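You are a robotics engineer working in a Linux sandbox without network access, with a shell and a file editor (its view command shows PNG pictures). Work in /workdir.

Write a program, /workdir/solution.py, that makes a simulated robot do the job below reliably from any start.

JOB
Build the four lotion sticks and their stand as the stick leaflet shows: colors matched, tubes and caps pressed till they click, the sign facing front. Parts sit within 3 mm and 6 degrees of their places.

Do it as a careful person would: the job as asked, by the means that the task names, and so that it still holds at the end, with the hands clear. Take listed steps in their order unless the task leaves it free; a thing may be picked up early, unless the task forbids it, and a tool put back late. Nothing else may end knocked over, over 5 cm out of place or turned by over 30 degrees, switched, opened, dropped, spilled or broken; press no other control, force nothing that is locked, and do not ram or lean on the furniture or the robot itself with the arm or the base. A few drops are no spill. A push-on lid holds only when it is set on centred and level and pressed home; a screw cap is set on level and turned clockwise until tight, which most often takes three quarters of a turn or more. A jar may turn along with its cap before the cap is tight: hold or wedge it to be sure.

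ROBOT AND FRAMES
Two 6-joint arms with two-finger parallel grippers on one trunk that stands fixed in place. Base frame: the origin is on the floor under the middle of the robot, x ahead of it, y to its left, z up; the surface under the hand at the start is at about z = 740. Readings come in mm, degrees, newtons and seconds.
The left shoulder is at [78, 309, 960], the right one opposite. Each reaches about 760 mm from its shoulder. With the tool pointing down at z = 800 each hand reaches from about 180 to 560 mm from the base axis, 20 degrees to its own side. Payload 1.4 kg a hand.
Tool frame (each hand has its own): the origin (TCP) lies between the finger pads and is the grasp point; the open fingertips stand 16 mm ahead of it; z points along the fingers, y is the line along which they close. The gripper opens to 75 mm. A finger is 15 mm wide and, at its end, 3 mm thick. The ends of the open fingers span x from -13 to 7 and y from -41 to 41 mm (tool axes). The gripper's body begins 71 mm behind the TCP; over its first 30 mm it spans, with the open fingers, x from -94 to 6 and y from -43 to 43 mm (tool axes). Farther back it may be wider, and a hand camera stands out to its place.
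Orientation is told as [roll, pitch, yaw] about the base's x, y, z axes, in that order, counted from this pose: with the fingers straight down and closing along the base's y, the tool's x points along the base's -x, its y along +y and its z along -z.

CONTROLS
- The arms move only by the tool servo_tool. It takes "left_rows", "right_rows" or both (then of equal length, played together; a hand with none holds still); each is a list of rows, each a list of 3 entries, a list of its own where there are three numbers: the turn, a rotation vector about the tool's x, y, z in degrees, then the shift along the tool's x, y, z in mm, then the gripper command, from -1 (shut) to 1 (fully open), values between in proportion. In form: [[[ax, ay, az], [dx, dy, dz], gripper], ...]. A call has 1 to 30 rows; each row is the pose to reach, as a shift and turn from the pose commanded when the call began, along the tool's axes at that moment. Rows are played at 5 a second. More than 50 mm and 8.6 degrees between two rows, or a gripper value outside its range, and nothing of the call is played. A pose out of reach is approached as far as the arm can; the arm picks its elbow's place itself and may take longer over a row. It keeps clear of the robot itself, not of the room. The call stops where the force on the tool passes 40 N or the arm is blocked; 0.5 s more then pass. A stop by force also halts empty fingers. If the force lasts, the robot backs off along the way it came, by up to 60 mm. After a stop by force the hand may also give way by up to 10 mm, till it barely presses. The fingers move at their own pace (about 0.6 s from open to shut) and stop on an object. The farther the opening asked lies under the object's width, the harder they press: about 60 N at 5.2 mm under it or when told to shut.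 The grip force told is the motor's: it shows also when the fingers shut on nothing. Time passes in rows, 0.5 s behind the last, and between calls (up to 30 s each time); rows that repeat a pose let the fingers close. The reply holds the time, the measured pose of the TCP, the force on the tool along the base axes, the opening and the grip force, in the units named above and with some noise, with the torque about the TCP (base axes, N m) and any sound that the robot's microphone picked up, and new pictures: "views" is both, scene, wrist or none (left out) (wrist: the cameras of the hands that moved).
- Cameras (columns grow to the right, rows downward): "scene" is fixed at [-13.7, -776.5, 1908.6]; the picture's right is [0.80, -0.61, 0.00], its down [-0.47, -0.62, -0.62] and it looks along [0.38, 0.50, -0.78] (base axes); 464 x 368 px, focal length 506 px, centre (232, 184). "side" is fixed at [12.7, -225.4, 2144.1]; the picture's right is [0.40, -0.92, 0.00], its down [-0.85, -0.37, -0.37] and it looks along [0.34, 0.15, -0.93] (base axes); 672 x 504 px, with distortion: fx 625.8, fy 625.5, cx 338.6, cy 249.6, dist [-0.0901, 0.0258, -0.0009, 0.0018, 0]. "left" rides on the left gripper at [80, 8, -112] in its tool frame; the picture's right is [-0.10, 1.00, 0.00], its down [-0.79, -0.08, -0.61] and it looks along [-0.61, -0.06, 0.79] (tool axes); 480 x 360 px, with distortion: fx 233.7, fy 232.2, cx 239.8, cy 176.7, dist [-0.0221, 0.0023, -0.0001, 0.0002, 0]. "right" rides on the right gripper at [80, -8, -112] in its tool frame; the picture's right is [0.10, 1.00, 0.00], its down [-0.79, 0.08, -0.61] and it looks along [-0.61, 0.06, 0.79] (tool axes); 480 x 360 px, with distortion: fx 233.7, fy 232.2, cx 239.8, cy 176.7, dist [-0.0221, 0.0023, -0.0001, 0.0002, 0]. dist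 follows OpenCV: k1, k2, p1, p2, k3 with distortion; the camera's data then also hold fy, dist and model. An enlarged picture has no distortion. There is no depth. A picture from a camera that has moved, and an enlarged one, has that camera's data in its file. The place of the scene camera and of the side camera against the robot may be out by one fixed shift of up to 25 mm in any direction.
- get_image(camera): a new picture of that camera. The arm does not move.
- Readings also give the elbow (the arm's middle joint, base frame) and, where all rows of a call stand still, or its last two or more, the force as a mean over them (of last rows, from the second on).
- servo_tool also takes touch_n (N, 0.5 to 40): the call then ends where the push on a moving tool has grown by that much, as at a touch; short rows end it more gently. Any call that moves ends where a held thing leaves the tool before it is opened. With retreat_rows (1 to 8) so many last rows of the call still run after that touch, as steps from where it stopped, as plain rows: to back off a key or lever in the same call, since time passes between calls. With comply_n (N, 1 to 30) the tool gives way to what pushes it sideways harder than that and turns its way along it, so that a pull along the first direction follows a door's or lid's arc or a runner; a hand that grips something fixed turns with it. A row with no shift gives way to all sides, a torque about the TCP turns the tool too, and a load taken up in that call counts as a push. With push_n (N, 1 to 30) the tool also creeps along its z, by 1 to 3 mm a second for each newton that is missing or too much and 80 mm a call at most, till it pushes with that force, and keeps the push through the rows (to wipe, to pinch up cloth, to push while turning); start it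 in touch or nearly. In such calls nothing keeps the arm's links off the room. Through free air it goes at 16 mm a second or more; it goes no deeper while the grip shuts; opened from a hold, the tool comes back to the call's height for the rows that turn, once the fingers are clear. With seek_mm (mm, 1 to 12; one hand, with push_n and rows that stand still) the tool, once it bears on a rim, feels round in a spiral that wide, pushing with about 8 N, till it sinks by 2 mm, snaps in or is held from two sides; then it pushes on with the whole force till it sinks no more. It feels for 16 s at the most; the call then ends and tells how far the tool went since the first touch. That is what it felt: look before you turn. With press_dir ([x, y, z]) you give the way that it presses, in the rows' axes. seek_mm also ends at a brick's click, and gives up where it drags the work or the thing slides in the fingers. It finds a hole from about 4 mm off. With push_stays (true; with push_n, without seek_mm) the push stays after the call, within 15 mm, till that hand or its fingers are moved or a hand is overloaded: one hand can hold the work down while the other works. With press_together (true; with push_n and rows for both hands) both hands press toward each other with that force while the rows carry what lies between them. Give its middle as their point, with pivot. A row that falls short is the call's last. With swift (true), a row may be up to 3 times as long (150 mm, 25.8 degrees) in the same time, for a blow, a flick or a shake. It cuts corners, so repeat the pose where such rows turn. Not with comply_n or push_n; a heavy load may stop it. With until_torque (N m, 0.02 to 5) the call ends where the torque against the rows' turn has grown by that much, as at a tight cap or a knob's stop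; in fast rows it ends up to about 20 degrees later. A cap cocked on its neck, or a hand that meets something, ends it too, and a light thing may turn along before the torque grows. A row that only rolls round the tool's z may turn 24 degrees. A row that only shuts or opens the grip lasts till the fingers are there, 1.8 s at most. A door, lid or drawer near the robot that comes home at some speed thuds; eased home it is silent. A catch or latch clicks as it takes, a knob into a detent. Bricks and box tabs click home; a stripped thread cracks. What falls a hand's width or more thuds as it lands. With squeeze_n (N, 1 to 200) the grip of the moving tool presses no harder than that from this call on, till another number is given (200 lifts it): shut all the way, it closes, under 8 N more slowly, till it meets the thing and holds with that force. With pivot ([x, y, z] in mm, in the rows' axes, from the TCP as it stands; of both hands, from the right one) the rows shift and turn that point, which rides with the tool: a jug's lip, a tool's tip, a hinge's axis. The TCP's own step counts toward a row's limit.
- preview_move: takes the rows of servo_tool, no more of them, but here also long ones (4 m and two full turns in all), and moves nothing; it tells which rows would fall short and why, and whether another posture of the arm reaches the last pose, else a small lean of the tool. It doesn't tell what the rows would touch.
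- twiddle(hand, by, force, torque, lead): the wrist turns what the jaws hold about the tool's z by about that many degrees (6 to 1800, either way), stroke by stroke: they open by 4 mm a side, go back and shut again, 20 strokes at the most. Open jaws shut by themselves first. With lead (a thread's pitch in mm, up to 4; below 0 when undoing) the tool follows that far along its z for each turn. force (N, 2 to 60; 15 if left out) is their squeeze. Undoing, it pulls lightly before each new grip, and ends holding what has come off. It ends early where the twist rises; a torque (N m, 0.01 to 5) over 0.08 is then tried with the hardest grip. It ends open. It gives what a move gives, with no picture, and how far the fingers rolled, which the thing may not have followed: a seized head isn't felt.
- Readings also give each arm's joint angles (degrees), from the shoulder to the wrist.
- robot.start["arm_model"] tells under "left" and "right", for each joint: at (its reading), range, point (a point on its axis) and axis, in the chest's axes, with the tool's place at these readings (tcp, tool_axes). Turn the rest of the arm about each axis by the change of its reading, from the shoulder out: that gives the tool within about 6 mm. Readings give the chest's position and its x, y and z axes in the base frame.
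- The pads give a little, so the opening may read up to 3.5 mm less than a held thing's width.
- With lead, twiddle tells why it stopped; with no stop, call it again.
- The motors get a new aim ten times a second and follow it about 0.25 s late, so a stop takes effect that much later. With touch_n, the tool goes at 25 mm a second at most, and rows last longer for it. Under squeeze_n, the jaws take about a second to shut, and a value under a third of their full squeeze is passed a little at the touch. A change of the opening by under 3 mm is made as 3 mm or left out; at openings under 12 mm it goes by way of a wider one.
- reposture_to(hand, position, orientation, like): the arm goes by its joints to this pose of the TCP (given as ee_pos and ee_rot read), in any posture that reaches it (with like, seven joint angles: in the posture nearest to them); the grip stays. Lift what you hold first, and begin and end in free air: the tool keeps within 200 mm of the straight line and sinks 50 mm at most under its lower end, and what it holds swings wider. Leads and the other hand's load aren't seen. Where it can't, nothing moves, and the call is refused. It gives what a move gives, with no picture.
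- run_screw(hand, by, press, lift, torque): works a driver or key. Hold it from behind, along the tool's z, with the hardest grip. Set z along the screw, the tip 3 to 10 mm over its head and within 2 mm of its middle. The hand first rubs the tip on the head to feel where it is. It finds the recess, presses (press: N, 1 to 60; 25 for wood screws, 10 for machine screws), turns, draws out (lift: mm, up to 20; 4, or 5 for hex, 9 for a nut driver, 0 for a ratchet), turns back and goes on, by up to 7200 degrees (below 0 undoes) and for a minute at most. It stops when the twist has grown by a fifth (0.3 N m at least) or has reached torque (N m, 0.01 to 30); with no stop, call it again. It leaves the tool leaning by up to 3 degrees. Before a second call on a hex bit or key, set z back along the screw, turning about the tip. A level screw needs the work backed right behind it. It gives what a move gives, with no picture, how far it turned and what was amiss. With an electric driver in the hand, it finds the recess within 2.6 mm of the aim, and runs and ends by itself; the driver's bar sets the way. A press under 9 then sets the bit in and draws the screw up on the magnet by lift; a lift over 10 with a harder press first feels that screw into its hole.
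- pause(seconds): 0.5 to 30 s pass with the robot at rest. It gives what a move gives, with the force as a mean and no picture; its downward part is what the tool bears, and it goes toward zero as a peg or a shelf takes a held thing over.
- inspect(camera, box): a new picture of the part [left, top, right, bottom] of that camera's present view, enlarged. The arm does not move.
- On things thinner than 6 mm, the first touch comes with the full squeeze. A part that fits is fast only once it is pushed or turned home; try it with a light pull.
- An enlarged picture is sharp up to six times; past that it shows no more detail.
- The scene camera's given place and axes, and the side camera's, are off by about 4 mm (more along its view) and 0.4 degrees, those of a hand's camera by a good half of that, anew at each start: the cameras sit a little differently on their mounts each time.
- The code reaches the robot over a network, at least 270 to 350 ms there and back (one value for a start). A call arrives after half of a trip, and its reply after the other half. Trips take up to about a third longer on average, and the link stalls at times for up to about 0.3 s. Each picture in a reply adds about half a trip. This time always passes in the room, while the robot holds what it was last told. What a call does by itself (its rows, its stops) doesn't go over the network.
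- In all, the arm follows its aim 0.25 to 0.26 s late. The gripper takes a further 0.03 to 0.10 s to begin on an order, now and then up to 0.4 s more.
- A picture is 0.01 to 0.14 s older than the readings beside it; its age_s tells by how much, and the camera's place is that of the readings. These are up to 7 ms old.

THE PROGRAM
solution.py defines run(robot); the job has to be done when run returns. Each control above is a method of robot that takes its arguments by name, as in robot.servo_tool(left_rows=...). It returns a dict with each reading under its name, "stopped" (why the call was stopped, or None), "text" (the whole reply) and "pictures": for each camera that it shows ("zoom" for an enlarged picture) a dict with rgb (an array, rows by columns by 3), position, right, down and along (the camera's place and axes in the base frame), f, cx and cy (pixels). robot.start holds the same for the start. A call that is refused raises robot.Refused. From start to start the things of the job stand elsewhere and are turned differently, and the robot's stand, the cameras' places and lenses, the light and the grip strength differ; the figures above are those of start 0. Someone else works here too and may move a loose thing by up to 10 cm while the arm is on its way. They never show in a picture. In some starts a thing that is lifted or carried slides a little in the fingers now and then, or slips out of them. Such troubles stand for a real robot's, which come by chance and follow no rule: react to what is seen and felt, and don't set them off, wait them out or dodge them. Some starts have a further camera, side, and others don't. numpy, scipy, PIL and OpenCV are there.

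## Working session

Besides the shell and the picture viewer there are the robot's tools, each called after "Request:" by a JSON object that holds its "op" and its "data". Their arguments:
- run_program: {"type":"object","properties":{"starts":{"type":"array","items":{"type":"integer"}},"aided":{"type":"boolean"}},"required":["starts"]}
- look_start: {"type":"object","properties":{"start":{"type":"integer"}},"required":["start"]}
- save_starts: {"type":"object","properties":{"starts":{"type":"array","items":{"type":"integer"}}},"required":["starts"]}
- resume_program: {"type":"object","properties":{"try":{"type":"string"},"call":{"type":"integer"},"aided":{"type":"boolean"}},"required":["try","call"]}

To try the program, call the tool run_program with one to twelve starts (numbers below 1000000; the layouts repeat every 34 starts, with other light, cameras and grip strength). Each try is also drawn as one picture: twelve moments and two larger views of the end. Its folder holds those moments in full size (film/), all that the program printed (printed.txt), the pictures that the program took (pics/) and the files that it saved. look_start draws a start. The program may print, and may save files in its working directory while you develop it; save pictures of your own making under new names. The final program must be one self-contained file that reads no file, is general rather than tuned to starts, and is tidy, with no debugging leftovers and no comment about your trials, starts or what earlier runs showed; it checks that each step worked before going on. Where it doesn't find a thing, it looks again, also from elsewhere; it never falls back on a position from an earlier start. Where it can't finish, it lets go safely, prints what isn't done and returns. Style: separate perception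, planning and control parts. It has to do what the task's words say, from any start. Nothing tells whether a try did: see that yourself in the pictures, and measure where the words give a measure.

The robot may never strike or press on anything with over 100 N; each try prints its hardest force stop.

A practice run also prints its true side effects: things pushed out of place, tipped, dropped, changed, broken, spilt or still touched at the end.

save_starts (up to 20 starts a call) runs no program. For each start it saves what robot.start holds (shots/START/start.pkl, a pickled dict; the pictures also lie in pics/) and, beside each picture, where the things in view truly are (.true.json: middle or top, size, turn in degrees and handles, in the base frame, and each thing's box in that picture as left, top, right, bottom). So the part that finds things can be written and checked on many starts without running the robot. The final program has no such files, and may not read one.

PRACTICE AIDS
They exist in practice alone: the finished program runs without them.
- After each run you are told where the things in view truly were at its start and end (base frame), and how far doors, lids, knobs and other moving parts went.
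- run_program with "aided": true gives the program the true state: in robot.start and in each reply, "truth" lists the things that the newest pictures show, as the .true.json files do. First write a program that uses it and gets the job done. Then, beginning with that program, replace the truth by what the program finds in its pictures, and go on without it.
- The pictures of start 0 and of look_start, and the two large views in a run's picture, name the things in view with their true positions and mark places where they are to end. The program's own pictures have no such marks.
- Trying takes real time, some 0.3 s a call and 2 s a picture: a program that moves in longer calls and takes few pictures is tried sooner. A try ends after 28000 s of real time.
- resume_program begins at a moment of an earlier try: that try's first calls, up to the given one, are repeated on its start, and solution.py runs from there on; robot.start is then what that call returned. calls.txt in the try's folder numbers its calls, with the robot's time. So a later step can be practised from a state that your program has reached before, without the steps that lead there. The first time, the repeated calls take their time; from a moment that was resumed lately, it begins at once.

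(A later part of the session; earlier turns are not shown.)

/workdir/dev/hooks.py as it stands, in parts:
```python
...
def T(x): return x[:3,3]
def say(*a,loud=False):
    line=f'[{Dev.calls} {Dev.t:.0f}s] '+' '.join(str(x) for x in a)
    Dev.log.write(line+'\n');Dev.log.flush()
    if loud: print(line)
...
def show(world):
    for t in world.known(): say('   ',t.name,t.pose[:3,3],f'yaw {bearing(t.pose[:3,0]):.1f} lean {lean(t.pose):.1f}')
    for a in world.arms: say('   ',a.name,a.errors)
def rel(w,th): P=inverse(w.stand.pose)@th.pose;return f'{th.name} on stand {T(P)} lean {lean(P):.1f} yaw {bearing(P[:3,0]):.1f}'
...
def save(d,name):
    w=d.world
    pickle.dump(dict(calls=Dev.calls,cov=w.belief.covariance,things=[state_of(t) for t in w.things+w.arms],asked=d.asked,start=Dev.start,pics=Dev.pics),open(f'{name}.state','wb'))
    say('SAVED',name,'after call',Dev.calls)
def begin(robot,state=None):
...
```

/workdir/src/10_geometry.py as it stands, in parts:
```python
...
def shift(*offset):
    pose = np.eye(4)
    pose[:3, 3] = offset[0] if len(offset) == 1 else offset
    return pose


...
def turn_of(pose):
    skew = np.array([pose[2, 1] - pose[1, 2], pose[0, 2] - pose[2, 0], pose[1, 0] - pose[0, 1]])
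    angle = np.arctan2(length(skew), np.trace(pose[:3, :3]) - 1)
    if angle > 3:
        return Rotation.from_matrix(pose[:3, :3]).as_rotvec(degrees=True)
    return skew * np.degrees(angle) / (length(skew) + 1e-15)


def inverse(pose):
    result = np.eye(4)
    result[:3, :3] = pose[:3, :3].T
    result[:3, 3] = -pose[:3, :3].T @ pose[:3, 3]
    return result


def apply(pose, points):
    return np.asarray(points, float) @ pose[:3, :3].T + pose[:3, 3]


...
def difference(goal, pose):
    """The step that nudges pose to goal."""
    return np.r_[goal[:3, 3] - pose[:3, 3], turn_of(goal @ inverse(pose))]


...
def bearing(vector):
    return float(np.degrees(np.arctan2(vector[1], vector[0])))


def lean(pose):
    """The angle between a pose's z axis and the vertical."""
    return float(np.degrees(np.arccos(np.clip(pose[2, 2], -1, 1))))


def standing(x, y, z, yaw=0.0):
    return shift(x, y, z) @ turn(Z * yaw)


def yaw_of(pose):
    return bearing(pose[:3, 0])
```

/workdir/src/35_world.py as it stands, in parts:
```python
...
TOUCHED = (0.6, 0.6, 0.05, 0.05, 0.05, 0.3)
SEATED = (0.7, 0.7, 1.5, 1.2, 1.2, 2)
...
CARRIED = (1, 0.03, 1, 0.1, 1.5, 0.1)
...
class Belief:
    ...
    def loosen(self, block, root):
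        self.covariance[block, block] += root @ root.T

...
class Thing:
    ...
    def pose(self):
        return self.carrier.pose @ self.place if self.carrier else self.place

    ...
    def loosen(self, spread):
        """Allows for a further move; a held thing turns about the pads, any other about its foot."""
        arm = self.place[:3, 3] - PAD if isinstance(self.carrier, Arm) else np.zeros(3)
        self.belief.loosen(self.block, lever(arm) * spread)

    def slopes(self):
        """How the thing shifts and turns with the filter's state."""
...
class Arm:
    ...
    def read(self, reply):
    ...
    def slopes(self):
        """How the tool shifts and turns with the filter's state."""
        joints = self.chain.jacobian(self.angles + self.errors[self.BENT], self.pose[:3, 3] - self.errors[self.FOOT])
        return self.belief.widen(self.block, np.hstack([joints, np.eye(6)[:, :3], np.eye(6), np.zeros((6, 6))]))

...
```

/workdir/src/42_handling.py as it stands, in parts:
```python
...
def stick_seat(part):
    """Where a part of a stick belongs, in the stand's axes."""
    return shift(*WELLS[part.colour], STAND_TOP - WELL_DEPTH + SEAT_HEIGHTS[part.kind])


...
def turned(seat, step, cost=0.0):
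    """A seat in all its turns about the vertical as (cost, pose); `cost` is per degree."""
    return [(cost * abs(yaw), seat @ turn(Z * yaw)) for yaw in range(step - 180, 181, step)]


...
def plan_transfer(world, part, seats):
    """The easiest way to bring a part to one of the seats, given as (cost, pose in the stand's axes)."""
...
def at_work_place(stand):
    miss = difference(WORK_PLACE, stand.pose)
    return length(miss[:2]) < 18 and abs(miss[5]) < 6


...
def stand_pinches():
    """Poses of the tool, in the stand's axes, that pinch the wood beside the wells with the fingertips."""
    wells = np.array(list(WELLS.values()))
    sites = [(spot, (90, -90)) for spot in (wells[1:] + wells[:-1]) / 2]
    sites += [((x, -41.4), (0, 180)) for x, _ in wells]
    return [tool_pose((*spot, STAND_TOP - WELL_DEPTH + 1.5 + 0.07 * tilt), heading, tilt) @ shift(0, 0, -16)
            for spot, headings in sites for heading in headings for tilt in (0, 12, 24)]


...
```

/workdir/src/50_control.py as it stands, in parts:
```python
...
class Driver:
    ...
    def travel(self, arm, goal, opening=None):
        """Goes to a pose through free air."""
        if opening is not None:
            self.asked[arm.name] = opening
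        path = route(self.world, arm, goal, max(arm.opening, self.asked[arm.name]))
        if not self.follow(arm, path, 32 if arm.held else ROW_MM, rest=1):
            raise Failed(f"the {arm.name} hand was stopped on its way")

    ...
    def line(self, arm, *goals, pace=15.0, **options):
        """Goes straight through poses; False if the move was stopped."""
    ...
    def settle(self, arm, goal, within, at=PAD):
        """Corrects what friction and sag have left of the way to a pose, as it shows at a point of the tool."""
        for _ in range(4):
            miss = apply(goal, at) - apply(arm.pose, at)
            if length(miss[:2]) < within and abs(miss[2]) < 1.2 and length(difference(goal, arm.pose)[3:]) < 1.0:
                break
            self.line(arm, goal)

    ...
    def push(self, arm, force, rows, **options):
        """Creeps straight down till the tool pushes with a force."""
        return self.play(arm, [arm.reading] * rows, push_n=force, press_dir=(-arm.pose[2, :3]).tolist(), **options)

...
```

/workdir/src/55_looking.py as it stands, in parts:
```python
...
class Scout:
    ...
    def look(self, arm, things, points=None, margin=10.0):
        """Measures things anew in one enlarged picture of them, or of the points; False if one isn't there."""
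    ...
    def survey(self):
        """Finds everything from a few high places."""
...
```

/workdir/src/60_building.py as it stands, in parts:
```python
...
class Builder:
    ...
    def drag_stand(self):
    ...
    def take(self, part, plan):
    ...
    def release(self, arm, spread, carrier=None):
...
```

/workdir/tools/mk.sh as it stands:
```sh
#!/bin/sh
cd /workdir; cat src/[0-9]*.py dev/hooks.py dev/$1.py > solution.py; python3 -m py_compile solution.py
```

```bash
cd /workdir && cat > dev/x.py <<'E'
def base_of(w,part):
    k={'tube':'dial','refill':'tube','cap':'tube'}.get(part.kind)
    return [p for p in w.parts[k] if p.colour==part.colour] if k else w.parts['post'] if part.kind=='sign' else []
def seat_of(w,part,plan):
    base=base_of(w,part);seat=plan.seat
    if part.kind=='sign':
        a,b=sorted((apply(p.place,(0,0,150)) for p in base),key=lambda p:p[0])
        seat=standing(*((a+b)/2)[:2],seat[2,3],bearing(b-a))
    elif base:
        h=seat[2,3]+HANDLING[part.kind].mouth-base[0].place[2,3]
        seat=shift((apply(base[0].place,Z*h)-seat[:3,3])*(1,1,0))@seat
    return w.stand.pose@seat
def miss(w,part,plan):
    D=inverse(seat_of(w,part,plan))@part.pose;S=part.slopes()-w.stand.slopes()*0
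    return f'miss {T(part.pose)-T(seat_of(w,part,plan))} turn {difference(part.pose,seat_of(w,part,plan))[3:]} grasp {T(part.place)}'
def hover(b,part,plan):
    d,w,arm,H=b.driver,b.world,plan.arm,HANDLING[part.kind]
    goal=lambda h:shift(Z*h)@seat_of(w,part,plan)@inverse(part.place)
    d.travel(arm,goal(H.clear+18));part.loosen(CARRIED)
    say('stand',b.scout.look(arm,[w.stand]))
    for h in sorted({H.clear+18,H.clear+6,H.mouth+6},reverse=True):
        if h<H.clear+18: d.line(arm,goal(h),rest=1)
        pts=np.vstack([part.skin,apply(seat_of(w,part,plan),part.shape.skin)]+[t.skin for t in base_of(w,part)])
        say('look',b.scout.look(arm,[part]+(base_of(w,part) or [w.stand]),pts,10),miss(w,part,plan))
    d.line(arm,goal(H.mouth+3.5));d.line(arm,goal(H.mouth+2))
    d.settle(arm,goal(H.mouth+2),.3,T(part.place));say('hover',miss(w,part,plan))
    return pts
def press(b,part,plan,pts):
    d,w,arm,H=b.driver,b.world,plan.arm,HANDLING[part.kind]
    d.sounds.clear()
    d.push(arm,3,int(H.mouth/3)+5);say('down',miss(w,part,plan))
    for f in ((10,16,22,28) if H.snaps else ()):
        if d.sounds: break
        d.push(arm,f,5);say('push',f,miss(w,part,plan))
    part.loosen(CARRIED);[t.loosen(TOUCHED) for t in base_of(w,part)+[w.stand]]
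    say('look',b.scout.look(arm,[part]+(base_of(w,part) or [w.stand]),pts,10),miss(w,part,plan))
def finish(b,part,plan):
    w=b.world
    b.release(plan.arm,SEATED,w.stand);part.built=True
    say('after',b.scout.look(plan.arm,[part],margin=25),rel(w,part))
def seats_of(part):
    return [(0,stick_seat(part))] if part.kind=='tube' else turned(stick_seat(part),15)
def build(b,part,seats=None):
    w=b.world;plan=plan_transfer(w,part,seats or seats_of(part))
    say('=====',part.name,plan.arm.name,'tilt',round(180-lean(plan.hold)),'headings',round(bearing(-(part.pose@plan.hold)[:3,0])),round(bearing(-(w.stand.pose@plan.seat@plan.hold)[:3,0])))
    b.take(part,plan);say('held',T(part.place),turn_of(plan.hold@part.place))
    pts=hover(b,part,plan);save(b.driver,part.name.replace(' ','_')+'_hover')
    press(b,part,plan,pts);finish(b,part,plan);save(b.driver,part.name.replace(' ','_'))
E
cat > dev/e7.py <<'E'
exec(open('/workdir/dev/x.py').read())
def run(robot):
    d=begin(robot);w=d.world;b=Builder(d)
    try:
        b.scout.survey();show(w);save(d,'survey')
        for _ in range(4):
            if at_work_place(w.stand): break
            b.drag_stand();say('STAND',T(w.stand.pose),yaw_of(w.stand.pose))
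        save(d,'stand')
        for kind in('dial','tube','refill','cap'):
            for p in w.parts[kind]: build(b,p)
    except Exception as e:
        say(traceback.format_exc()[-700:],loud=True)
E
tools/mk.sh e7
```

```text
(no output)
```

Request:
{"op": "run_program", "data": {"starts": [6,1,18]}}

```text
start 6: the program ran to its end; ended at 860 s after 547 calls; force stops 0; side effects: none; picture: runs/009_start6/film.png
truly, at the start (base frame, mm): counter stand middle [488.0, -65.0, 755.0], turned -85.0 degrees; purple twist dial middle [490.0, 216.0, 772.0], turned -85.0 degrees; purple balm refill middle [564.0, -514.0, 774.0], turned -82.0 degrees; green twist dial middle [478.0, 348.0, 772.0], turned -85.0 degrees; green balm refill middle [547.0, -383.0, 774.0], turned -82.0 degrees; orange twist dial middle [496.0, 151.0, 772.0], turned -85.0 degrees; orange balm refill middle [555.0, -449.0, 774.0], turned -82.0 degrees; blue twist dial middle [484.0, 282.0, 772.0], turned -85.0 degrees; blue balm refill middle [538.0, -318.0, 774.0], turned -82.0 degrees; slotted post middle [652.0, 315.0, 820.0], turned -85.0 degrees; slotted post middle [661.0, 215.0, 820.0], turned -85.0 degrees; wooden sign middle [645.0, -403.0, 775.0], turned -82.0 degrees; purple tube middle [559.0, 289.0, 771.0], turned -85.0 degrees; purple cap middle [463.0, -328.0, 760.0], turned -82.0 degrees; green tube middle [571.0, 158.0, 771.0], turned -85.0 degrees; green cap middle [481.0, -459.0, 760.0], turned -82.0 degrees
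truly, at the end (base frame, mm): counter stand middle [306.0, 1.0, 755.0], turned -92.0 degrees; purple twist dial middle [266.0, 183.0, 755.0], turned -72.0 degrees; purple balm refill middle [341.0, 200.0, 751.0], turned -8.0 degrees; green twist dial middle [291.0, 47.0, 786.0], turned 110.0 degrees; green balm refill middle [397.0, 171.0, 751.0], turned 126.0 degrees; orange twist dial middle [317.0, -14.0, 786.0], turned -32.0 degrees; orange balm refill middle [466.0, 16.0, 751.0], turned 178.0 degrees; blue twist dial middle [313.0, -73.0, 786.0], turned -61.0 degrees; blue balm refill middle [423.0, -74.0, 751.0], turned -155.0 degrees; slotted post middle [652.0, 315.0, 820.0], turned -84.0 degrees; slotted post middle [661.0, 215.0, 820.0], turned -85.0 degrees; wooden sign middle [645.0, -403.0, 775.0], turned -82.0 degrees; purple tube middle [282.0, 189.0, 755.0], turned -72.0 degrees; purple cap middle [295.0, 86.0, 784.0], turned -25.0 degrees; green tube middle [306.0, 52.0, 786.0], turned 110.0 degrees; green cap middle [204.0, -58.0, 755.0], turned 134.0 degrees

start 1: the program ran to its end; ended at 131 s after 91 calls; force stops 0; side effects: none; picture: runs/009_start1/film.png
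truly, at the start (base frame, mm): counter stand middle [534.0, -133.0, 755.0], turned -173.0 degrees; purple twist dial middle [443.0, 148.0, 772.0], turned -96.0 degrees; purple balm refill middle [543.0, -500.0, 774.0], turned -98.0 degrees; green twist dial middle [457.0, 279.0, 772.0], turned -96.0 degrees; green balm refill middle [562.0, -369.0, 774.0], turned -98.0 degrees; orange twist dial middle [436.0, 82.0, 772.0], turned -96.0 degrees; orange balm refill middle [552.0, -434.0, 774.0], turned -98.0 degrees; blue twist dial middle [450.0, 213.0, 772.0], turned -96.0 degrees; blue balm refill middle [571.0, -304.0, 774.0], turned -98.0 degrees; slotted post middle [621.0, 212.0, 820.0], turned -96.0 degrees; slotted post middle [610.0, 112.0, 820.0], turned -96.0 degrees; wooden sign middle [651.0, -415.0, 775.0], turned -98.0 degrees; purple tube middle [525.0, 205.0, 771.0], turned -96.0 degrees; purple cap middle [497.0, -293.0, 760.0], turned -98.0 degrees; green tube middle [510.0, 74.0, 771.0], turned -96.0 degrees; green cap middle [478.0, -423.0, 760.0], turned -98.0 degrees
truly, at the end (base frame, mm): counter stand middle [298.0, -23.0, 755.0], turned -91.0 degrees; purple twist dial middle [288.0, 65.0, 790.0], turned -82.0 degrees; purple balm refill middle [543.0, -500.0, 774.0], turned -98.0 degrees; green twist dial middle [457.0, 279.0, 772.0], turned -96.0 degrees; green balm refill middle [562.0, -369.0, 774.0], turned -98.0 degrees; orange twist dial middle [436.0, 82.0, 772.0], turned -96.0 degrees; orange balm refill middle [552.0, -434.0, 774.0], turned -98.0 degrees; blue twist dial middle [450.0, 213.0, 772.0], turned -96.0 degrees; blue balm refill middle [571.0, -304.0, 774.0], turned -98.0 degrees; slotted post middle [621.0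, 212.0, 820.0], turned -96.0 degrees; slotted post middle [610.0, 112.0, 820.0], turned -96.0 degrees; wooden sign middle [651.0, -415.0, 775.0], turned -98.0 degrees; purple tube middle [525.0, 205.0, 771.0], turned -96.0 degrees; purple cap middle [497.0, -293.0, 760.0], turned -98.0 degrees; green tube middle [510.0, 74.0, 771.0], turned -96.0 degrees; green cap middle [478.0, -423.0, 760.0], turned -98.0 degrees
[91 130s] Traceback (most recent call last):
  File "solution.py", line 1631, in run
    for p in w.parts[kind]: build(b,p)
                            ~~~~~^^^^^
  File "<string>", line 44, in build
  File "solution.py", line 1176, in plan_transfer
    raise Failed(f"no hand can bring the {part.name} to its place")
<run_path>.Failed: no hand can bring the green dial to its place

start 18: the program ran to its end; ended at 85 s after 60 calls; force stops 0; side effects: none; picture: runs/009_start18/film.png
truly, at the start (base frame, mm): counter stand middle [513.0, -13.0, 755.0], turned 98.0 degrees; purple twist dial middle [462.0, 332.0, 772.0], turned -100.0 degrees; purple balm refill middle [489.0, -419.0, 774.0], turned -90.0 degrees; green twist dial middle [485.0, 462.0, 772.0], turned -100.0 degrees; green balm refill middle [490.0, -287.0, 774.0], turned -90.0 degrees; orange twist dial middle [450.0, 267.0, 772.0], turned -100.0 degrees; orange balm refill middle [490.0, -353.0, 774.0], turned -90.0 degrees; blue twist dial middle [474.0, 397.0, 772.0], turned -100.0 degrees; blue balm refill middle [490.0, -221.0, 774.0], turned -90.0 degrees; slotted post middle [644.0, 383.0, 820.0], turned -100.0 degrees; slotted post middle [626.0, 285.0, 820.0], turned -100.0 degrees; wooden sign middle [585.0, -320.0, 775.0], turned -90.0 degrees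; purple tube middle [547.0, 383.0, 771.0], turned -100.0 degrees; purple cap middle [415.0, -221.0, 760.0], turned -90.0 degrees; green tube middle [524.0, 253.0, 771.0], turned -100.0 degrees; green cap middle [415.0, -353.0, 760.0], turned -90.0 degrees
truly, at the end (base frame, mm): counter stand middle [511.0, -11.0, 755.0], turned 103.0 degrees; purple twist dial middle [462.0, 332.0, 772.0], turned -100.0 degrees; purple balm refill middle [489.0, -419.0, 774.0], turned -90.0 degrees; green twist dial middle [485.0, 462.0, 772.0], turned -100.0 degrees; green balm refill middle [490.0, -287.0, 774.0], turned -90.0 degrees; orange twist dial middle [450.0, 267.0, 772.0], turned -100.0 degrees; orange balm refill middle [490.0, -353.0, 774.0], turned -90.0 degrees; blue twist dial middle [474.0, 397.0, 772.0], turned -100.0 degrees; blue balm refill middle [490.0, -221.0, 774.0], turned -90.0 degrees; slotted post middle [644.0, 383.0, 820.0], turned -100.0 degrees; slotted post middle [626.0, 285.0, 820.0], turned -100.0 degrees; wooden sign middle [585.0, -320.0, 775.0], turned -90.0 degrees; purple tube middle [547.0, 383.0, 771.0], turned -100.0 degrees; purple cap middle [415.0, -221.0, 760.0], turned -90.0 degrees; green tube middle [524.0, 253.0, 771.0], turned -100.0 degrees; green cap middle [415.0, -353.0, 760.0], turned -90.0 degrees
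[60 84s] Traceback (most recent call last):
  File "solution.py", line 1628, in run
    b.drag_stand();say('STAND',T(w.stand.pose),yaw_of(w.stand.pose))
    ~~~~~~~~~~~~^^
  File "solution.py", line 1521, in drag_stand
    raise Failed("the stand isn't where it was slid to")
<run_path>.Failed: the stand isn't where it was slid to
```

View /workdir/runs/009_start6/film.png

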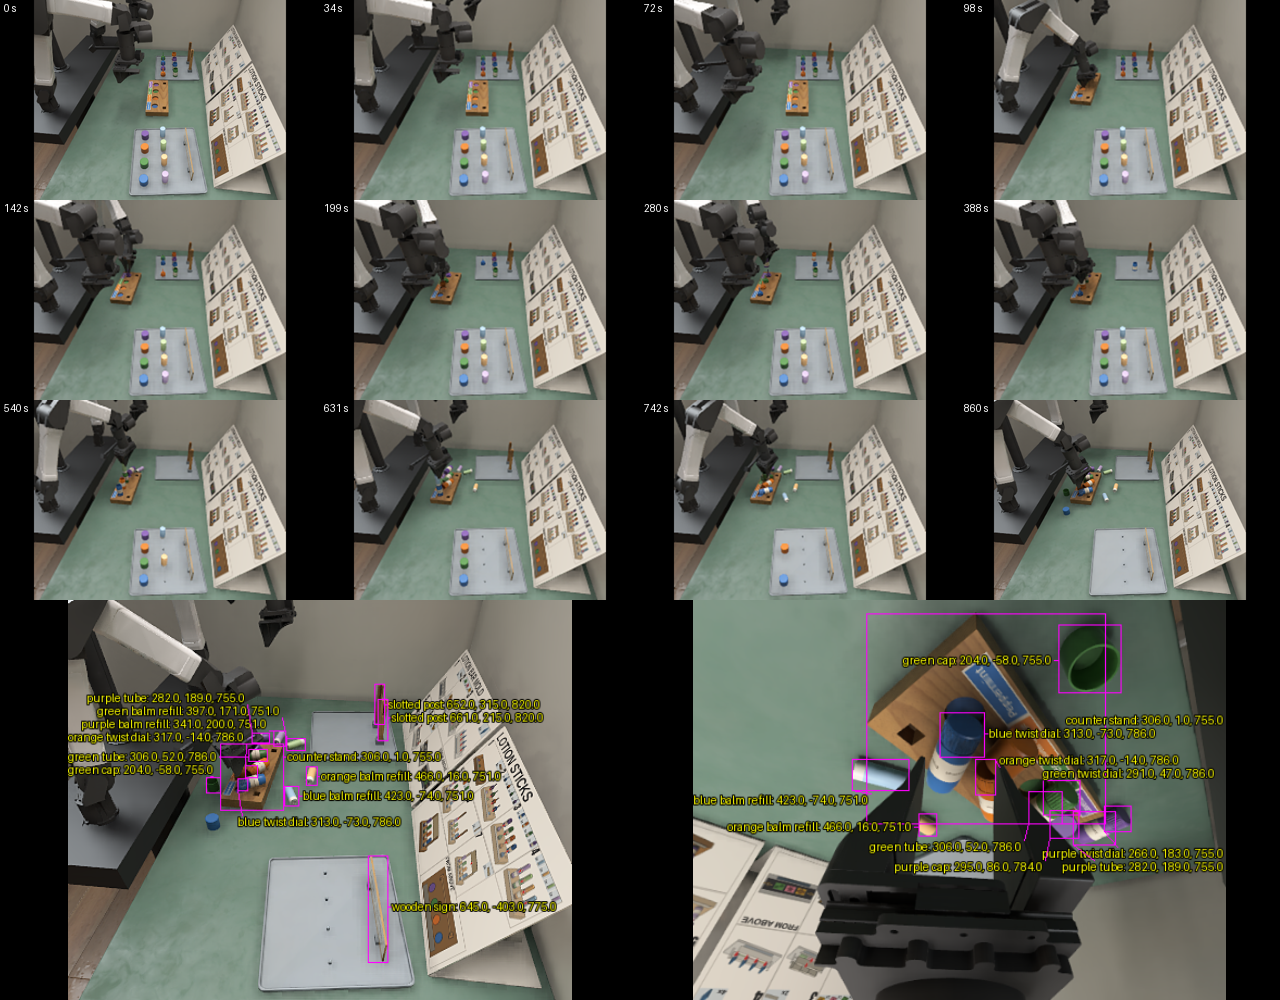

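```bash
cd /workdir; awk '/SAVED survey/{f=1} f' runs/009_start6/dev.txt | head -75 | cut -c1-175
```

```text
[46 72s] SAVED survey after call 46
[47 76s]   R n=11 [ 163.4  275.5 -168.9] err [-3.3 -3.7  0.8] at [453.2 -78.2 826.7] F [-1.7 -1.2  1.8] w 52.1 0.1 
[48 76s]   fit86 Sta:0.95 oDia:0.70 gTub:0.81 fPos:0.57 (4) seen 0.96 [-1.2  0.1 -3.2  0.  -0.3  0.2] [-0.7  0.2  0.6  0.1 -0.1 -0. ]
[49 78s]   R n=3 [  8.6   4.  -19.9] err [0.7 0.8 0.4] at [461.6 -73.5 804.2] F [-2.8 -2.8 -0.4] w 52.1 0.0 
[50 78s]   fit87 Sta:0.96 oDia:0.84 gTub:0.83 bTub:0.82 (5) seen 0.95 [-0.   0.  -0.4 -0.  -0.1  0. ] [-0.2 -0.   0.2  0.1 -0.1 -0. ]
[51 81s]   R n=2 [  2.4  -0.4 -15.8] err [ 1.8  0.9 -0.6] at [465.8 -73.2 787.6] F [-1.5  0.   0.3] w 52.1 0.0 
[52 82s]   R n=1 [-0.5 -0.8 -5.3] err [ 0.3  0.3 -1.5] at [465.5 -73.7 780.7] F [-5.7 -2.9 -0.4] w 52.1 0.1 
[53 83s]   R n=1 [-0.3 -0.3  1.5] err [ 0.3  0.4 -1.1] at [465.6 -73.6 781.1] F [0.1 0.  0.7] w 52.1 0.1 
[54 84s]   R n=2 [0. 0. 0.] squeeze_n=200 err [-1.4 -0.7  0.8] at [464.1 -74.3 781.9] F [2.6 2.7 1.1] w 27.4 60.2 
[55 86s]   R n=6 [-65.5  -3.2   0.2] err [12.3  3.1  1. ] at [410.9 -72.4 784.1] F [6.7 2.1 0.6] w 26.9 60.7 
[56 89s]   R n=7 [-71.7  -0.   -1.8] err [-0.5  0.6  0.8] at [338.1 -69.5 783.9] F [7.3 0.9 0.7] w 26.9 59.8 
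[57 91s]   R n=7 [-58.1  52.8  -1.1] err [ -4.6 -10.3   3.7] at [273.7 -25.4 786.3] F [4.1 0.6 1.6] w 26.6 59.8 
[58 92s]   R n=1 [ 4.6 10.3 -3.7] err [-4.5 -9.8  2.4] at [273.8 -24.9 785. ] F [ 5.7 -1.6  9.8] w 26.6 60.2 
[59 94s]   R n=1 [ 4.5  9.8 -2.4] err [-4.6 -9.5  2.1] at [273.7 -24.6 784.7] F [ 3.8 -3.1 16.2] w 26.6 60.2 
[60 95s]   R n=1 [ 4.6  9.5 -2.1] err [-4.5 -8.9  1.5] at [273.8 -24.  784.1] F [ -0.5 -10.3  19.5] w 26.6 59.7 
[61 96s]   R n=1 [ 4.5  8.9 -1.5] err [-4.1 -8.8  1. ] at [274.2 -23.9 783.6] F [ -3.6 -13.   26.7] w 26.6 59.8 
[62 98s]   R n=4 [0. 0. 0.] comply_n=1 err [ 5.1 19.2  2.6] at [279.7  -4.9 786.9] F [-1.8 -4.5 -0.5] w 26.6 60.4 
[63 99s]   R n=2 [0. 0. 0.] err [ 2.9 10.4  1.3] at [282.8   5.4 788.6] F [ 0.6  1.1 -0.6] w 43.7 0.9 
[64 101s]   R n=5 [-0.1 -0.1 59.4] err [3.8 6.  0.5] at [286.7  11.3 849.3] F [ 0.5 -0.5 -1.1] w 43.7 0.1 
[65 101s]   fit88 Sta:0.98 oDia:0.05 pDia:0.87 gTub:0.00 (8) seen 0.98 [-0.7 -2.2 -3.5 -0.4 -0.2 -0.3] [ 1.6 -1.5  1.  -0.1  0.1 -0.7]
[65 101s]   fit89 Sta:0.98 pDia:0.87 bDia:0.87 bTub:0.57 (6) seen 0.98 [-0.7 -2.2 -3.5 -0.4 -0.2 -0.3] [ 1.6 -1.5  1.  -0.1  0.1 -0.7]
[65 101s] STAND [297.8  -4.7 740.7] -92.20317559129943
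[65 101s] SAVED stand after call 65
[65 101s] ===== purple dial left tilt 38 headings -15 -92
[66 107s]   R n=11 [   1.9 -355.9  154.8] err [-2.1  1.7  1.8] at [ 287.5 -347.3 1003.6] F [2.2 0.8 1. ] w 43.7 0.1 
[67 110s]   L n=9 [ 163.2 -135.5 -173.8] err [-2.7 -0.7 -4.7] at [450.1 218.1 816.3] F [ 1.1 -0.6  2.1] w 27.4 0.1 
[68 110s]   fit90 pDia:0.86 oDia:0.76 bTub:0.83 gTub:0.83 (4) seen 1.00 [ 2.9  1.8 -3.1 -0.  -0.7 -0.3] [-0.2 -0.1  0.2  0.1 -0.3  0.1]
[69 112s]   L n=3 [ 12.3  -4.1 -11.9] err [-1.5 -1.2  0.3] at [464.8 213.6 803.4] F [-3.   0.7  1.6] w 27.4 0.0 
[70 112s]   fit91 pDia:0.82 oDia:0.84 bTub:0.84 gTub:0.82 (4) seen 1.00 [ 0.2  0.8 -0.1 -0.1 -0.1 -0. ] [-0.1  0.   0.1  0.1 -0.2 -0. ]
[71 114s]   L n=2 [ 10.9  -2.  -12.9] err [0.4 0.5 1.7] at [476.3 212.6 792.1] F [-4.1  0.9  1.3] w 27.4 0.2 
[72 116s]   L n=1 [ 3.2 -1.3 -6.3] err [0.4 0.7 0.3] at [479.7 212.  786.1] F [-2.8  1.   2.6] w 27.4 0.1 
[73 118s]   L n=2 [0. 0. 0.] squeeze_n=20 err [ 1.3 -1.   0.1] at [481.1 211.  786.1] F [-0.3  0.8  0.7] w 5.0 22.7 
[74 120s]   L n=4 [-0.2  0.  24.9] err [-1.3 -0.5 -2.9] at [479.8 210.4 808.3] F [-0.3  0.1 -3.1] w 5.0 22.8 
[75 120s]   fit92 pDia:0.73 oDia:0.82 bTub:0.84 gTub:0.87 (5) seen 0.88 [-0.3  0.2 -0.6  0.  -0.   0.1] [-2.1  3.2 -0.3 -0.3 -0.9  0.2]
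[75 120s] held [22.   0.  34.6] [-0.3 -1.2 -0. ]
[76 125s]   L n=14 [-190.1 -132.3   18.9] err [2.3 0.2 3. ] at [291.7  85.6 832.8] F [ 1.8 -0.5  0.8] w 5.0 22.2 
[77 125s]   fit93 Sta:0.97 pDia:0.79 (2) seen 0.67 [ 1.8  4.4 -0.1  1.  -0.   0.1] [-0.3 -1.1  0.2 -0.   0.   0.1]
[77 125s] stand True
[78 125s]   fit94 pDia:0.73 Sta:0.98 (2) seen 0.86 [-0.1  0.   0.   0.   0.   0. ] [-0.1  0.1  0.  -0.   0.1  0. ]
[78 125s] look True miss [ 4.3  7.3 24.7] turn [1.7 0.6 0.8] grasp [24.7 -0.2 33.3]
[79 128s]   L n=2 [ -5.   -6.1 -12.4] err [-0.2  0.2  0.8] at [288.7  82.6 819. ] F [1.2 0.4 0.5] w 5.0 22.8 
[80 128s]   fit95 pDia:0.77 Sta:0.98 (2) seen 0.85 [ 0.3  0.2  0.3  0.1 -0.1 -0.1] [ 0.3  0.4  0.2  0.1 -0.1 -0. ]
[80 128s] look True miss [ 0.4  0.3 13. ] turn [-0.  -0.6 -0.3] grasp [24.8 -0.1 33.2]
[81 130s]   L n=1 [ 0.1 -0.4 -3.6] err [-0.5  0.5 -1.2] at [288.4  82.9 814.6] F [-2.6  1.9  0.6] w 5.0 22.3 
[82 131s]   L n=1 [ 0.5 -0.4 -0.3] err [ 0.5 -0.8  0.1] at [289.4  81.6 814.3] F [-0.1  1.3  1.1] w 5.0 22.3 
[83 132s]   L n=1 [-0.5  0.8 -0.1] err [-0.9  0.1 -0.7] at [288.   82.5 813.6] F [ 2.3  0.3 -0.6] w 5.0 22.9 
[84 133s]   L n=1 [ 0.9 -0.1  0.7] err [-0.6  0.4 -0.7] at [288.3  82.8 813.6] F [-0.4  0.4 -1.4] w 5.0 23.4 
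[85 134s]   L n=1 [ 0.6 -0.4  0.7] err [ 1.4 -1.   1. ] at [290.3  81.3 815.2] F [ 2.6 -1.3 -0.3] w 5.0 22.6 
[86 136s]   L n=1 [-1.4  1.  -1. ] err [-0.5  0.6 -0.6] at [288.4  83.  813.7] F [-0.7 -0.4 -1.3] w 5.0 22.4 
[86 136s] hover miss [-0.6  0.6  7.5] turn [-0.   0.1  0. ] grasp [24.8 -0.1 33.2]
[86 136s] SAVED purple_dial_hover after call 86
[87 138s]   L n=7 [0. 0. 0.] push_n=3 err [ 0.8 -1.  -8.1] at [289.1  81.9 805.6] F [-1.   1.5  5.6] w 5.0 22.7 
[87 138s] down miss [ 0.1 -0.6 -0.6] turn [-0.2  0.1  0. ] grasp [24.8 -0.1 33.2]
[88 138s]   fit96 pDia:0.77 Sta:0.98 (2) seen 0.69 [-0.1 -0.1  0.4  0.  -0.  -0. ] [-0.1 -0.4  0.3  0.  -0.1 -0. ]
[88 138s] look True miss [-0.1 -1.  -0.2] turn [-0.1  0.1 -0.1] grasp [24.5 -0.2 33.4]
[89 140s]   L n=4 [0. 0. 0.] comply_n=1 err [ 0.  -0.1  0. ] at [289.   81.8 806.1] F [-1.5  0.8  4. ] w 5.0 22.7 
[90 142s]   L n=2 [0. 0. 0.] squeeze_n=200 err [-0.2  0.  -0.3] at [288.8  81.8 805.8] F [-1.   0.1  2.1] w 15.1 0.1 
[91 144s]   L n=5 [ 1.5 27.9 35.5] err [ 0.8 -0.1 -1.3] at [290.5 108.8 840.3] F [-0.1 -1.1 -2.9] w 15.1 0.1 
[92 144s]   fit97 pDia:0.86 Sta:0.99 (2) seen 0.84 [-0.5 -0.3 -0.5 -0.   0.  -0.1] [ 0.1  0.4  0.1 -0.3  0.  -0. ]
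[92 144s] after True purple dial on stand [-86.  -12.1  23.8] lean 0.4 yaw 14.9
[92 144s] SAVED purple_dial after call 92
[92 144s] ===== green dial left tilt 15 headings 0 -47
[93 148s]   L n=14 [168.5 244.7 -12.4] err [ 0.9 -1.  -0.5] at [459.  340.9 830.6] F [-2.9  0.7  1.1] w 26.9 0.0 
[94 148s]   fit98 gDia:0.71 (1) seen 1.00 [ 1.5 -2.2  0.2 -0.2  0.  -0. ] [-0.4  0.1  0.2  0.2 -0.1  0. ]
[95 151s]   L n=3 [  3.4   4.1 -22.1] err [-2.3 -1.2  1.6] at [461.4 341.2 810.2] F [-0.5 -0.3  1.4] w 26.9 0.1 
[96 151s]   fit99 gDia:0.70 (1) seen 1.00 [ 0.3 -0.6 -0.  -0.1  0.  -0. ] [-0.2  0.1  0.1  0.2 -0.1  0.2]
[97 153s]   L n=2 [  6.3   1.8 -16.9] err [ 2.3 -0.1  0.1] at [470.1 342.3 793.3] F [-4.6  0.   1.4] w 26.9 0.0 
[98 154s]   L n=1 [-0.7  0.  -6. ] err [ 0.5 -0.   0.1] at [469.9 342.4 787.4] F [0.1 0.4 1.1] w 26.9 0.1 
[99 157s]   L n=2 [0. 0. 0.] squeeze_n=20 err [ 0.2 -0.2 -1. ] at [470.1 342.2 786.4] F [-0.4  0.1  1.3] w 5.0 17.7 
[100 159s]   L n=4 [-0.1 -0.  25.1] err [-0.2  0.2 -3.4] at [469.8 342.5 808. ] F [ 0.5 -0.3 -1.6] w 5.0 18.6 
[101 159s]   fit100 gDia:0.68 oTub:0.67 pTub:0.76 (3) seen 0.77 [-0.4  0.6 -0.1 -0.1 -0.1  0.1] [-0.3  0.4  2.1 -0.3 -0.5  0.1]
[101 159s] held [ 7.9 -0.1 40.2] [-0.1 -0.1  0. ]
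[102 164s]   L n=18 [-187.7 -330.2   21.1] err [-2.  1.  7.] at [283.1  28.  836.9] F [0.  0.4 1.5] w 5.0 17.8 
[103 164s]   fit101 Sta:0.97 gDia:0.62 pDia:0.87 (3) seen 0.74 [ 1.4  1.8 -0.8  0.7 -0.1 -0. ] [-0.5 -0.3  0.4 -0.1  0.  -0. ]
[103 164s] stand True
```

```bash
cd /workdir && grep -E "=====|hover miss|\] down|\] push|after |heard|look False" runs/009_start6/dev.txt | grep -v SAVED | sed -e 's/ grasp.*//' -e 's/ err.*heard/ heard/' | head -60 | cut -c1-120; awk '/===== purple refill/{f=1} /===== green refill/{f=0} f' runs/009_start6/dev.txt | cut -c1-170 | tail -32
```

```text
[65 101s] ===== purple dial left tilt 38 headings -15 -92
[86 136s] hover miss [-0.6  0.6  7.5] turn [-0.   0.1  0. ]
[87 138s]   L n=7 [0. 0. 0.] push_n=3 err [ 0.8 -1.  -8.1] at [289.1  81.9 805.6] F [-1.   1.5  5.6] w 5.0 22.7 
[87 138s] down miss [ 0.1 -0.6 -0.6] turn [-0.2  0.1  0. ]
[92 144s] after True purple dial on stand [-86.  -12.1  23.8] lean 0.4 yaw 14.9
[92 144s] ===== green dial left tilt 15 headings 0 -47
[110 173s] hover miss [ 0.2 -0.2  7.6] turn [-0.1  0.1 -0.1]
[111 175s]   L n=7 [0. 0. 0.] push_n=3 err [-0.2  0.6 -6.7] at [284.7  26.8 807.9] F [0.5 0.4 1.2] w 5.0 17.9 
[111 175s] down miss [-0.2  0.5  1.1] turn [0.1 0.2 0. ]
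[116 181s] after True green dial on stand [-28.8 -12.7  23.6] lean 0.4 yaw 44.9
[116 181s] ===== orange dial left tilt 15 headings -15 -62
[136 209s] hover miss [ 0.2 -0.6  7.2] turn [-0.1 -0.1  0. ]
[137 212s]   L n=7 [0. 0. 0.] push_n=3 err [-0.5  0.1 -5.8] at [284.1 -33.3 810.5] F [0.  0.5 1. ] w 5.0 24.3 
[137 212s] down miss [-0.4 -0.5  1.5] turn [-0.1 -0.1  0. ]
[142 218s] after True orange dial on stand [ 29.5 -11.7  24.4] lean 1.9 yaw 45.1
[142 218s] ===== blue dial left tilt 15 headings 0 -62
[162 248s] hover miss [-0.7  0.4  7.2] turn [0.1 0.1 0. ]
[163 251s]   L n=7 [0. 0. 0.] push_n=3 err [ 0.2  0.1 -6.6] at [281.3 -90.2 809.6] F [-0.3  0.1  1.1] w 5.0 17.8 
[163 251s] down miss [-0.6  0.6  0.7] turn [0.2 0.2 0. ]
[168 257s] after True blue dial on stand [ 86.4 -12.4  24.1] lean 0.5 yaw 30.1
[168 257s] ===== purple tube left tilt 15 headings -25 -32
[194 294s] hover miss [ 0.2 -0.9 10. ] turn [-0.2 -0.   0.1]
[195 296s]   L n=7 [0. 0. 0.] push_n=3 err [-0.1  0.  -5.5] at [285.7  83.6 822.7] F [0.  0.  1.4] w 28.8 35.6 
[195 296s] down miss [-0.  -0.7  4.6] turn [-0.   0.1  0.1]
[196 298s]   L n=5 [0. 0. 0.] push_n=10 err [ 0.4 -0.6 -6.1] at [286.1  83.  816.7] F [-1.9  0.9  9.9] w 28.8 35.2 
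[196 298s] push 10 miss [ 0.4 -1.4 -1.5] turn [-0.2 -0.   0.1]
[197 300s]   L n=5 [0. 0. 0.] push_n=16 heard: snap
[197 300s] push 16 miss [ 0.1 -1.2 -3. ] turn [-0.1  0.1  0.1]
[202 307s] after True purple tube on stand [-85.9 -10.6  38.4] lean 1.3 yaw 0.2
[202 307s] ===== green tube left tilt 15 headings -25 -32
[222 336s] look False miss [-0.5 -0.6 12.4] turn [ 0.  -0.3  0.3]
[228 345s] hover miss [ 0.2 -0.4  8.7] turn [-0.1 -0.  -0.3]
[229 347s]   L n=7 [0. 0. 0.] push_n=3 err [-0.1 -1.4 -5.4] at [279.9  26.9 818.9] F [-0.9  1.3  1.5] w 28.8 34.6 
[229 347s] down miss [ 0.1 -1.7  3.4] turn [-0.1 -0.  -0.1]
[230 349s]   L n=5 [0. 0. 0.] push_n=10 err [ 0.4  0.2 -4.8] at [280.3  27.1 814.2] F [-1.9  1.2 10.3] w 28.8 34.7 
[230 349s] push 10 miss [ 0.5 -1.5 -1.4] turn [-0.2  0.  -0. ]
[231 351s]   L n=5 [0. 0. 0.] push_n=16 heard: snap
[231 351s] push 16 miss [ 1.  -1.9 -2.9] turn [-0.1 -0.   0. ]
[232 351s] look False miss [ 1.5 -1.5 -1.6] turn [0.3 0.5 0. ]
[236 358s] after True green tube on stand [-27.6 -10.8  38.6] lean 1.4 yaw 0.0
[236 358s] ===== orange tube left tilt 15 headings 5 -2
[252 385s] look False miss [ 2.3 -1.5 13.6] turn [-0.5 -0.3  0.1]
[258 393s] hover miss [-0.2  1.7  8.2] turn [ 0.2 -0.  -0. ]
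[259 396s]   L n=7 [0. 0. 0.] push_n=3 err [ 0.6 -1.  -6.7] at [280.3 -32.1 819.1] F [-0.9  1.9  0.9] w 29.1 35.3 
[259 396s] down miss [0.1 0.6 1.6] turn [-0.1  0.3  0.1]
[260 398s]   L n=5 [0. 0. 0.] push_n=10 err [ 0.  -0.2 -3. ] at [280.3 -32.3 816.2] F [-0.6 -1.6 12.6] w 29.1 35.2 
[260 398s] push 10 miss [ 0.2  0.3 -1.4] turn [-0.2  0.2  0.1]
[261 400s]   L n=5 [0. 0. 0.] push_n=16 heard: snap
[261 400s] push 16 miss [-0.1  0.1 -3. ] turn [-0.2  0.2  0.1]
[266 406s] after True orange tube on stand [ 29.7 -11.   38.7] lean 1.4 yaw 0.1
[266 406s] ===== blue tube left tilt 15 headings -11 -17
[292 444s] hover miss [-0.7  1.3  8.6] turn [ 0.2 -0.  -0.1]
[293 446s]   L n=7 [0. 0. 0.] push_n=3 err [ 1.1 -1.5 -5.4] at [276.8 -87.9 823.1] F [0.3 0.8 0.3] w 28.8 34.5 
[293 446s] down miss [ 0.5 -0.4  3.2] turn [-0.1 -0.2 -0. ]
[294 448s]   L n=5 [0. 0. 0.] push_n=10 err [ 0.3 -0.4 -4.9] at [277.1 -88.3 818.2] F [ 0.4 -0.3 11.2] w 28.8 35.3 
[294 448s] push 10 miss [ 0.9 -0.8 -1.6] turn [-0.2 -0.3 -0.1]
[295 450s]   L n=5 [0. 0. 0.] push_n=16 heard: snap
[295 450s] push 16 miss [ 0.5 -0.8 -3.1] turn [-0.2 -0.3 -0.1]
[296 450s] look False miss [ 1.6 -0.7 -1.8] turn [-0.2 -0.1  0. ]
[300 456s] after True blue tube on stand [ 88.3 -10.5  39.1] lean 1.4 yaw -0.0
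[313 478s]   fit187 pRef:0.80 (1) seen 0.82 [ 0. -0.  0. -0. -0. -0.] [-1.5  1.5 -2.4  1.  -0.  -0. ]
[313 478s] held [19.7  0.5 57. ] [ 0.7  0.2 -0. ]
[314 486s]   R n=26 [-263.   597.    86.4] err [ 1.2 -1.3  3.5] at [287.4  79.  914.5] F [1.7 3.2 0.8] w 22.1 7.7 
[315 486s]   fit188 Sta:0.87 pDia:0.53 pTub:0.75 pRef:0.79 (5) seen 0.24 [-0.8 -1.9 -2.4 -0.4  0.3 -0.2] [ 0.3  0.4  1.2  0.1 -0.1 -0.2]
[315 486s] stand True
[316 486s]   fit189 pRef:0.83 Sta:0.96 pTub:0.78 pDia:0.42 (4) seen 0.82 [ 0.6  0.3 -0.2 -0.1 -0.   0.1] [ 0.5  0.1 -0.3 -0.   0.2  0. ]
[316 486s]   fit190 pRef:0.82 Sta:0.96 pTub:0.79 (3) seen 0.82 [ 0.6  0.2 -0.3 -0.1 -0.   0.1] [ 0.5  0.1 -0.3 -0.1  0.2  0. ]
[316 486s] look True miss [-1.  -5.6 60.8] turn [-0.9  0.9 -0.3] grasp [20.8  0.7 56.7]
[317 489s]   R n=2 [ 0.   4.7 -9.8] err [0.2 1.9 3. ] at [287.8  83.9 904.4] F [0.6 1.1 0.7] w 22.1 8.1 
[318 489s]   fit191 pRef:0.82 Sta:0.98 pTub:0.76 pDia:0.42 (4) seen 0.82 [ 1.3 -0.5  0.  -0.1 -0.1  0. ] [ 1.3 -0.6 -0.  -0.   0.1  0. ]
[318 489s]   fit192 pRef:0.82 Sta:0.98 pTub:0.76 (3) seen 0.82 [ 1.3 -0.6  0.  -0.1 -0.1  0. ] [ 1.4 -0.6 -0.   0.   0.2  0.1]
[318 489s] look True miss [ 1.3  1.7 54. ] turn [ 0.1  0.2 -0. ] grasp [21.1  0.7 56.8]
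[319 491s]   R n=1 [-1.5 -1.6 -5.5] err [ 0.2 -0.3 -2.6] at [287.9  81.6 896.5] F [2.6 2.8 0.9] w 22.1 7.0 
[320 492s]   R n=1 [-0.2  0.2  1. ] err [-0.8 -0.1  0.1] at [286.9  81.8 897.6] F [ 1.6  2.2 -0.3] w 22.1 7.2 
[321 493s]   R n=1 [ 0.8  0.1 -0.1] err [0.5 0.2 1.1] at [288.2  82.  898.7] F [-0.9 -0.5 -2.5] w 22.1 7.4 
[322 494s]   R n=1 [-0.5 -0.2 -1.1] err [1.1 0.4 1.2] at [288.8  82.2 898.8] F [-1.3 -2.5 -1.2] w 22.1 7.1 
[323 495s]   R n=1 [-1.1 -0.4 -1.2] err [0.3 1.  0.5] at [288.   82.9 898.1] F [ 0.2 -0.5  1.3] w 22.1 6.8 
[324 496s]   R n=1 [-0.3 -1.  -0.6] err [-0.9 -1.2 -2.3] at [286.7  80.7 895.2] F [2.5 4.4 0.5] w 22.1 7.2 
[324 496s] hover miss [-1.  -1.5 44.7] turn [-0.3  0.1 -0.2] grasp [21.1  0.7 56.8]
[324 496s] SAVED purple_refill_hover after call 324
[325 501s]   R n=20 [0. 0. 0.] push_n=3 err [ 2.7  4.  -3.1] at [289.5  84.7 892.3] F [-0.4 -1.9  3.7] w 21.8 6.7 
[325 501s] down miss [ 2.6  3.7 41.8] turn [ 0.9 -0.7 -0.3] grasp [21.1  0.7 56.8]
[326 501s]   fit193 pRef:0.85 Sta:0.92 pTub:0.77 pDia:0.42 (4) seen 0.84 [ 0.1  0.2  0.2 -0.1  0.1  0. ] [-4.2 -6.1  1.1 -6.   4.1 -0.1]
[326 501s]   fit194 pRef:0.86 Sta:0.93 pTub:0.77 (3) seen 0.84 [ 0.1  0.2  0.3 -0.1  0.1  0. ] [-4.2 -6.1  1.1 -6.   4.1 -0.1]
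[326 501s] look True miss [-1.5 -1.6 42.7] turn [-5.1  3.2 -0.2] grasp [27.3  0.8 53. ]
[327 504s]   R n=4 [0. 0. 0.] comply_n=1 err [0.1 0.  0. ] at [289.4  84.8 892.3] F [-0.3 -1.7  4.3] w 21.8 6.7 
[328 506s]   R n=2 [0. 0. 0.] squeeze_n=200 err [-0.5 -1.3 -1. ] at [288.9  83.5 891.3] F [-0.8 -0.7  1.3] w 32.8 0.0  heard: thud
[329 507s]   R n=4 [ -9.6 -14.8  41.3] err [-0.3 -0.9 -6.2] at [278.8  68.1 926.7] F [ 0.4 -0.1 -1.3] w 32.8 0.1 
[330 507s]   fit195 pRef:0.04 Sta:0.95 pTub:0.11 pDia:0.23 (4) seen 1.00 [-0.  -0.  -0.3 -0.2  0.  -0. ] [ 0.4 -0.2 -0.1  0.3  0.6 -0.2]
[330 507s]   fit196 pRef:0.04 Sta:0.94 (2) seen 1.00 [-0.1 -0.1 -0.3 -0.2  0.  -0. ] [ 0.3 -0.2 -0.   0.2  0.5 -0.1]
[330 507s] after False purple refill on stand [-84.4 -12.7  89.7] lean 6.0 yaw 179.9
[330 507s] SAVED purple_refill after call 330
```

```bash
cd /workdir && cat > /tmp/a.py <<'E'
import numpy as np,matplotlib
matplotlib.use('Agg');import matplotlib.pyplot as plt
rows=[l.split() for l in open('runs/009_start6/moves.txt')]
fig,ax=plt.subplots(4,6,figsize=(20,12))
for ia,arm in enumerate('lr'):
    D=np.array([[float(x) for x in r[2:]] for r in rows if r[1]==arm]);n,opt,held=D[:,:3].T;q0,qg,q1=D[:,3:9],D[:,9:15],D[:,15:21]
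    for j in range(6):
        ask=(qg-q0)[:,j];got=(q1-q0)[:,j]
        last=np.zeros(len(D));acc=np.zeros(len(D));s=0;a=0
        for i in range(len(D)):
            last[i]=s;acc[i]=a
            if abs(got[i])>.04: s=np.sign(got[i]);a=0
            else: a+=ask[i]-got[i]
        m=(opt==0)&(abs(ask)<3)
        ax[2*ia,j].scatter((ask*last)[m],(got*last)[m],c=(acc*last)[m],cmap='coolwarm',s=14,vmin=-.4,vmax=.4);ax[2*ia,j].plot([-3,3],[-3,3],'k',lw=.5);ax[2*ia,j].set_title(f'{arm} J{j} got vs ask (x last dir)');ax[2*ia,j].grid();ax[2*ia,j].set_xlim(-2,2);ax[2*ia,j].set_ylim(-2,2)
        k=slice(30,75);lag=np.cumsum(ask-got)
        ax[2*ia+1,j].scatter(np.arange(len(D))[k],lag[k],c=np.where(abs(got)>.04,np.sign(got),0)[k],cmap='brg',s=14+20*(abs(ask[k])>3));ax[2*ia+1,j].plot(np.arange(len(D))[k],lag[k],lw=.5);ax[2*ia+1,j].grid()
plt.tight_layout();plt.savefig('/tmp/m.png',dpi=75)
E
python3 /tmp/a.py || python3 -c "import matplotlib"
```

```text
Traceback (most recent call last):
  File "/tmp/a.py", line 1, in <module>
    import numpy as np,matplotlib
ModuleNotFoundError: No module named 'matplotlib'
Traceback (most recent call last):
  File "<string>", line 1, in <module>
    import matplotlib
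ModuleNotFoundError: No module named 'matplotlib'
```

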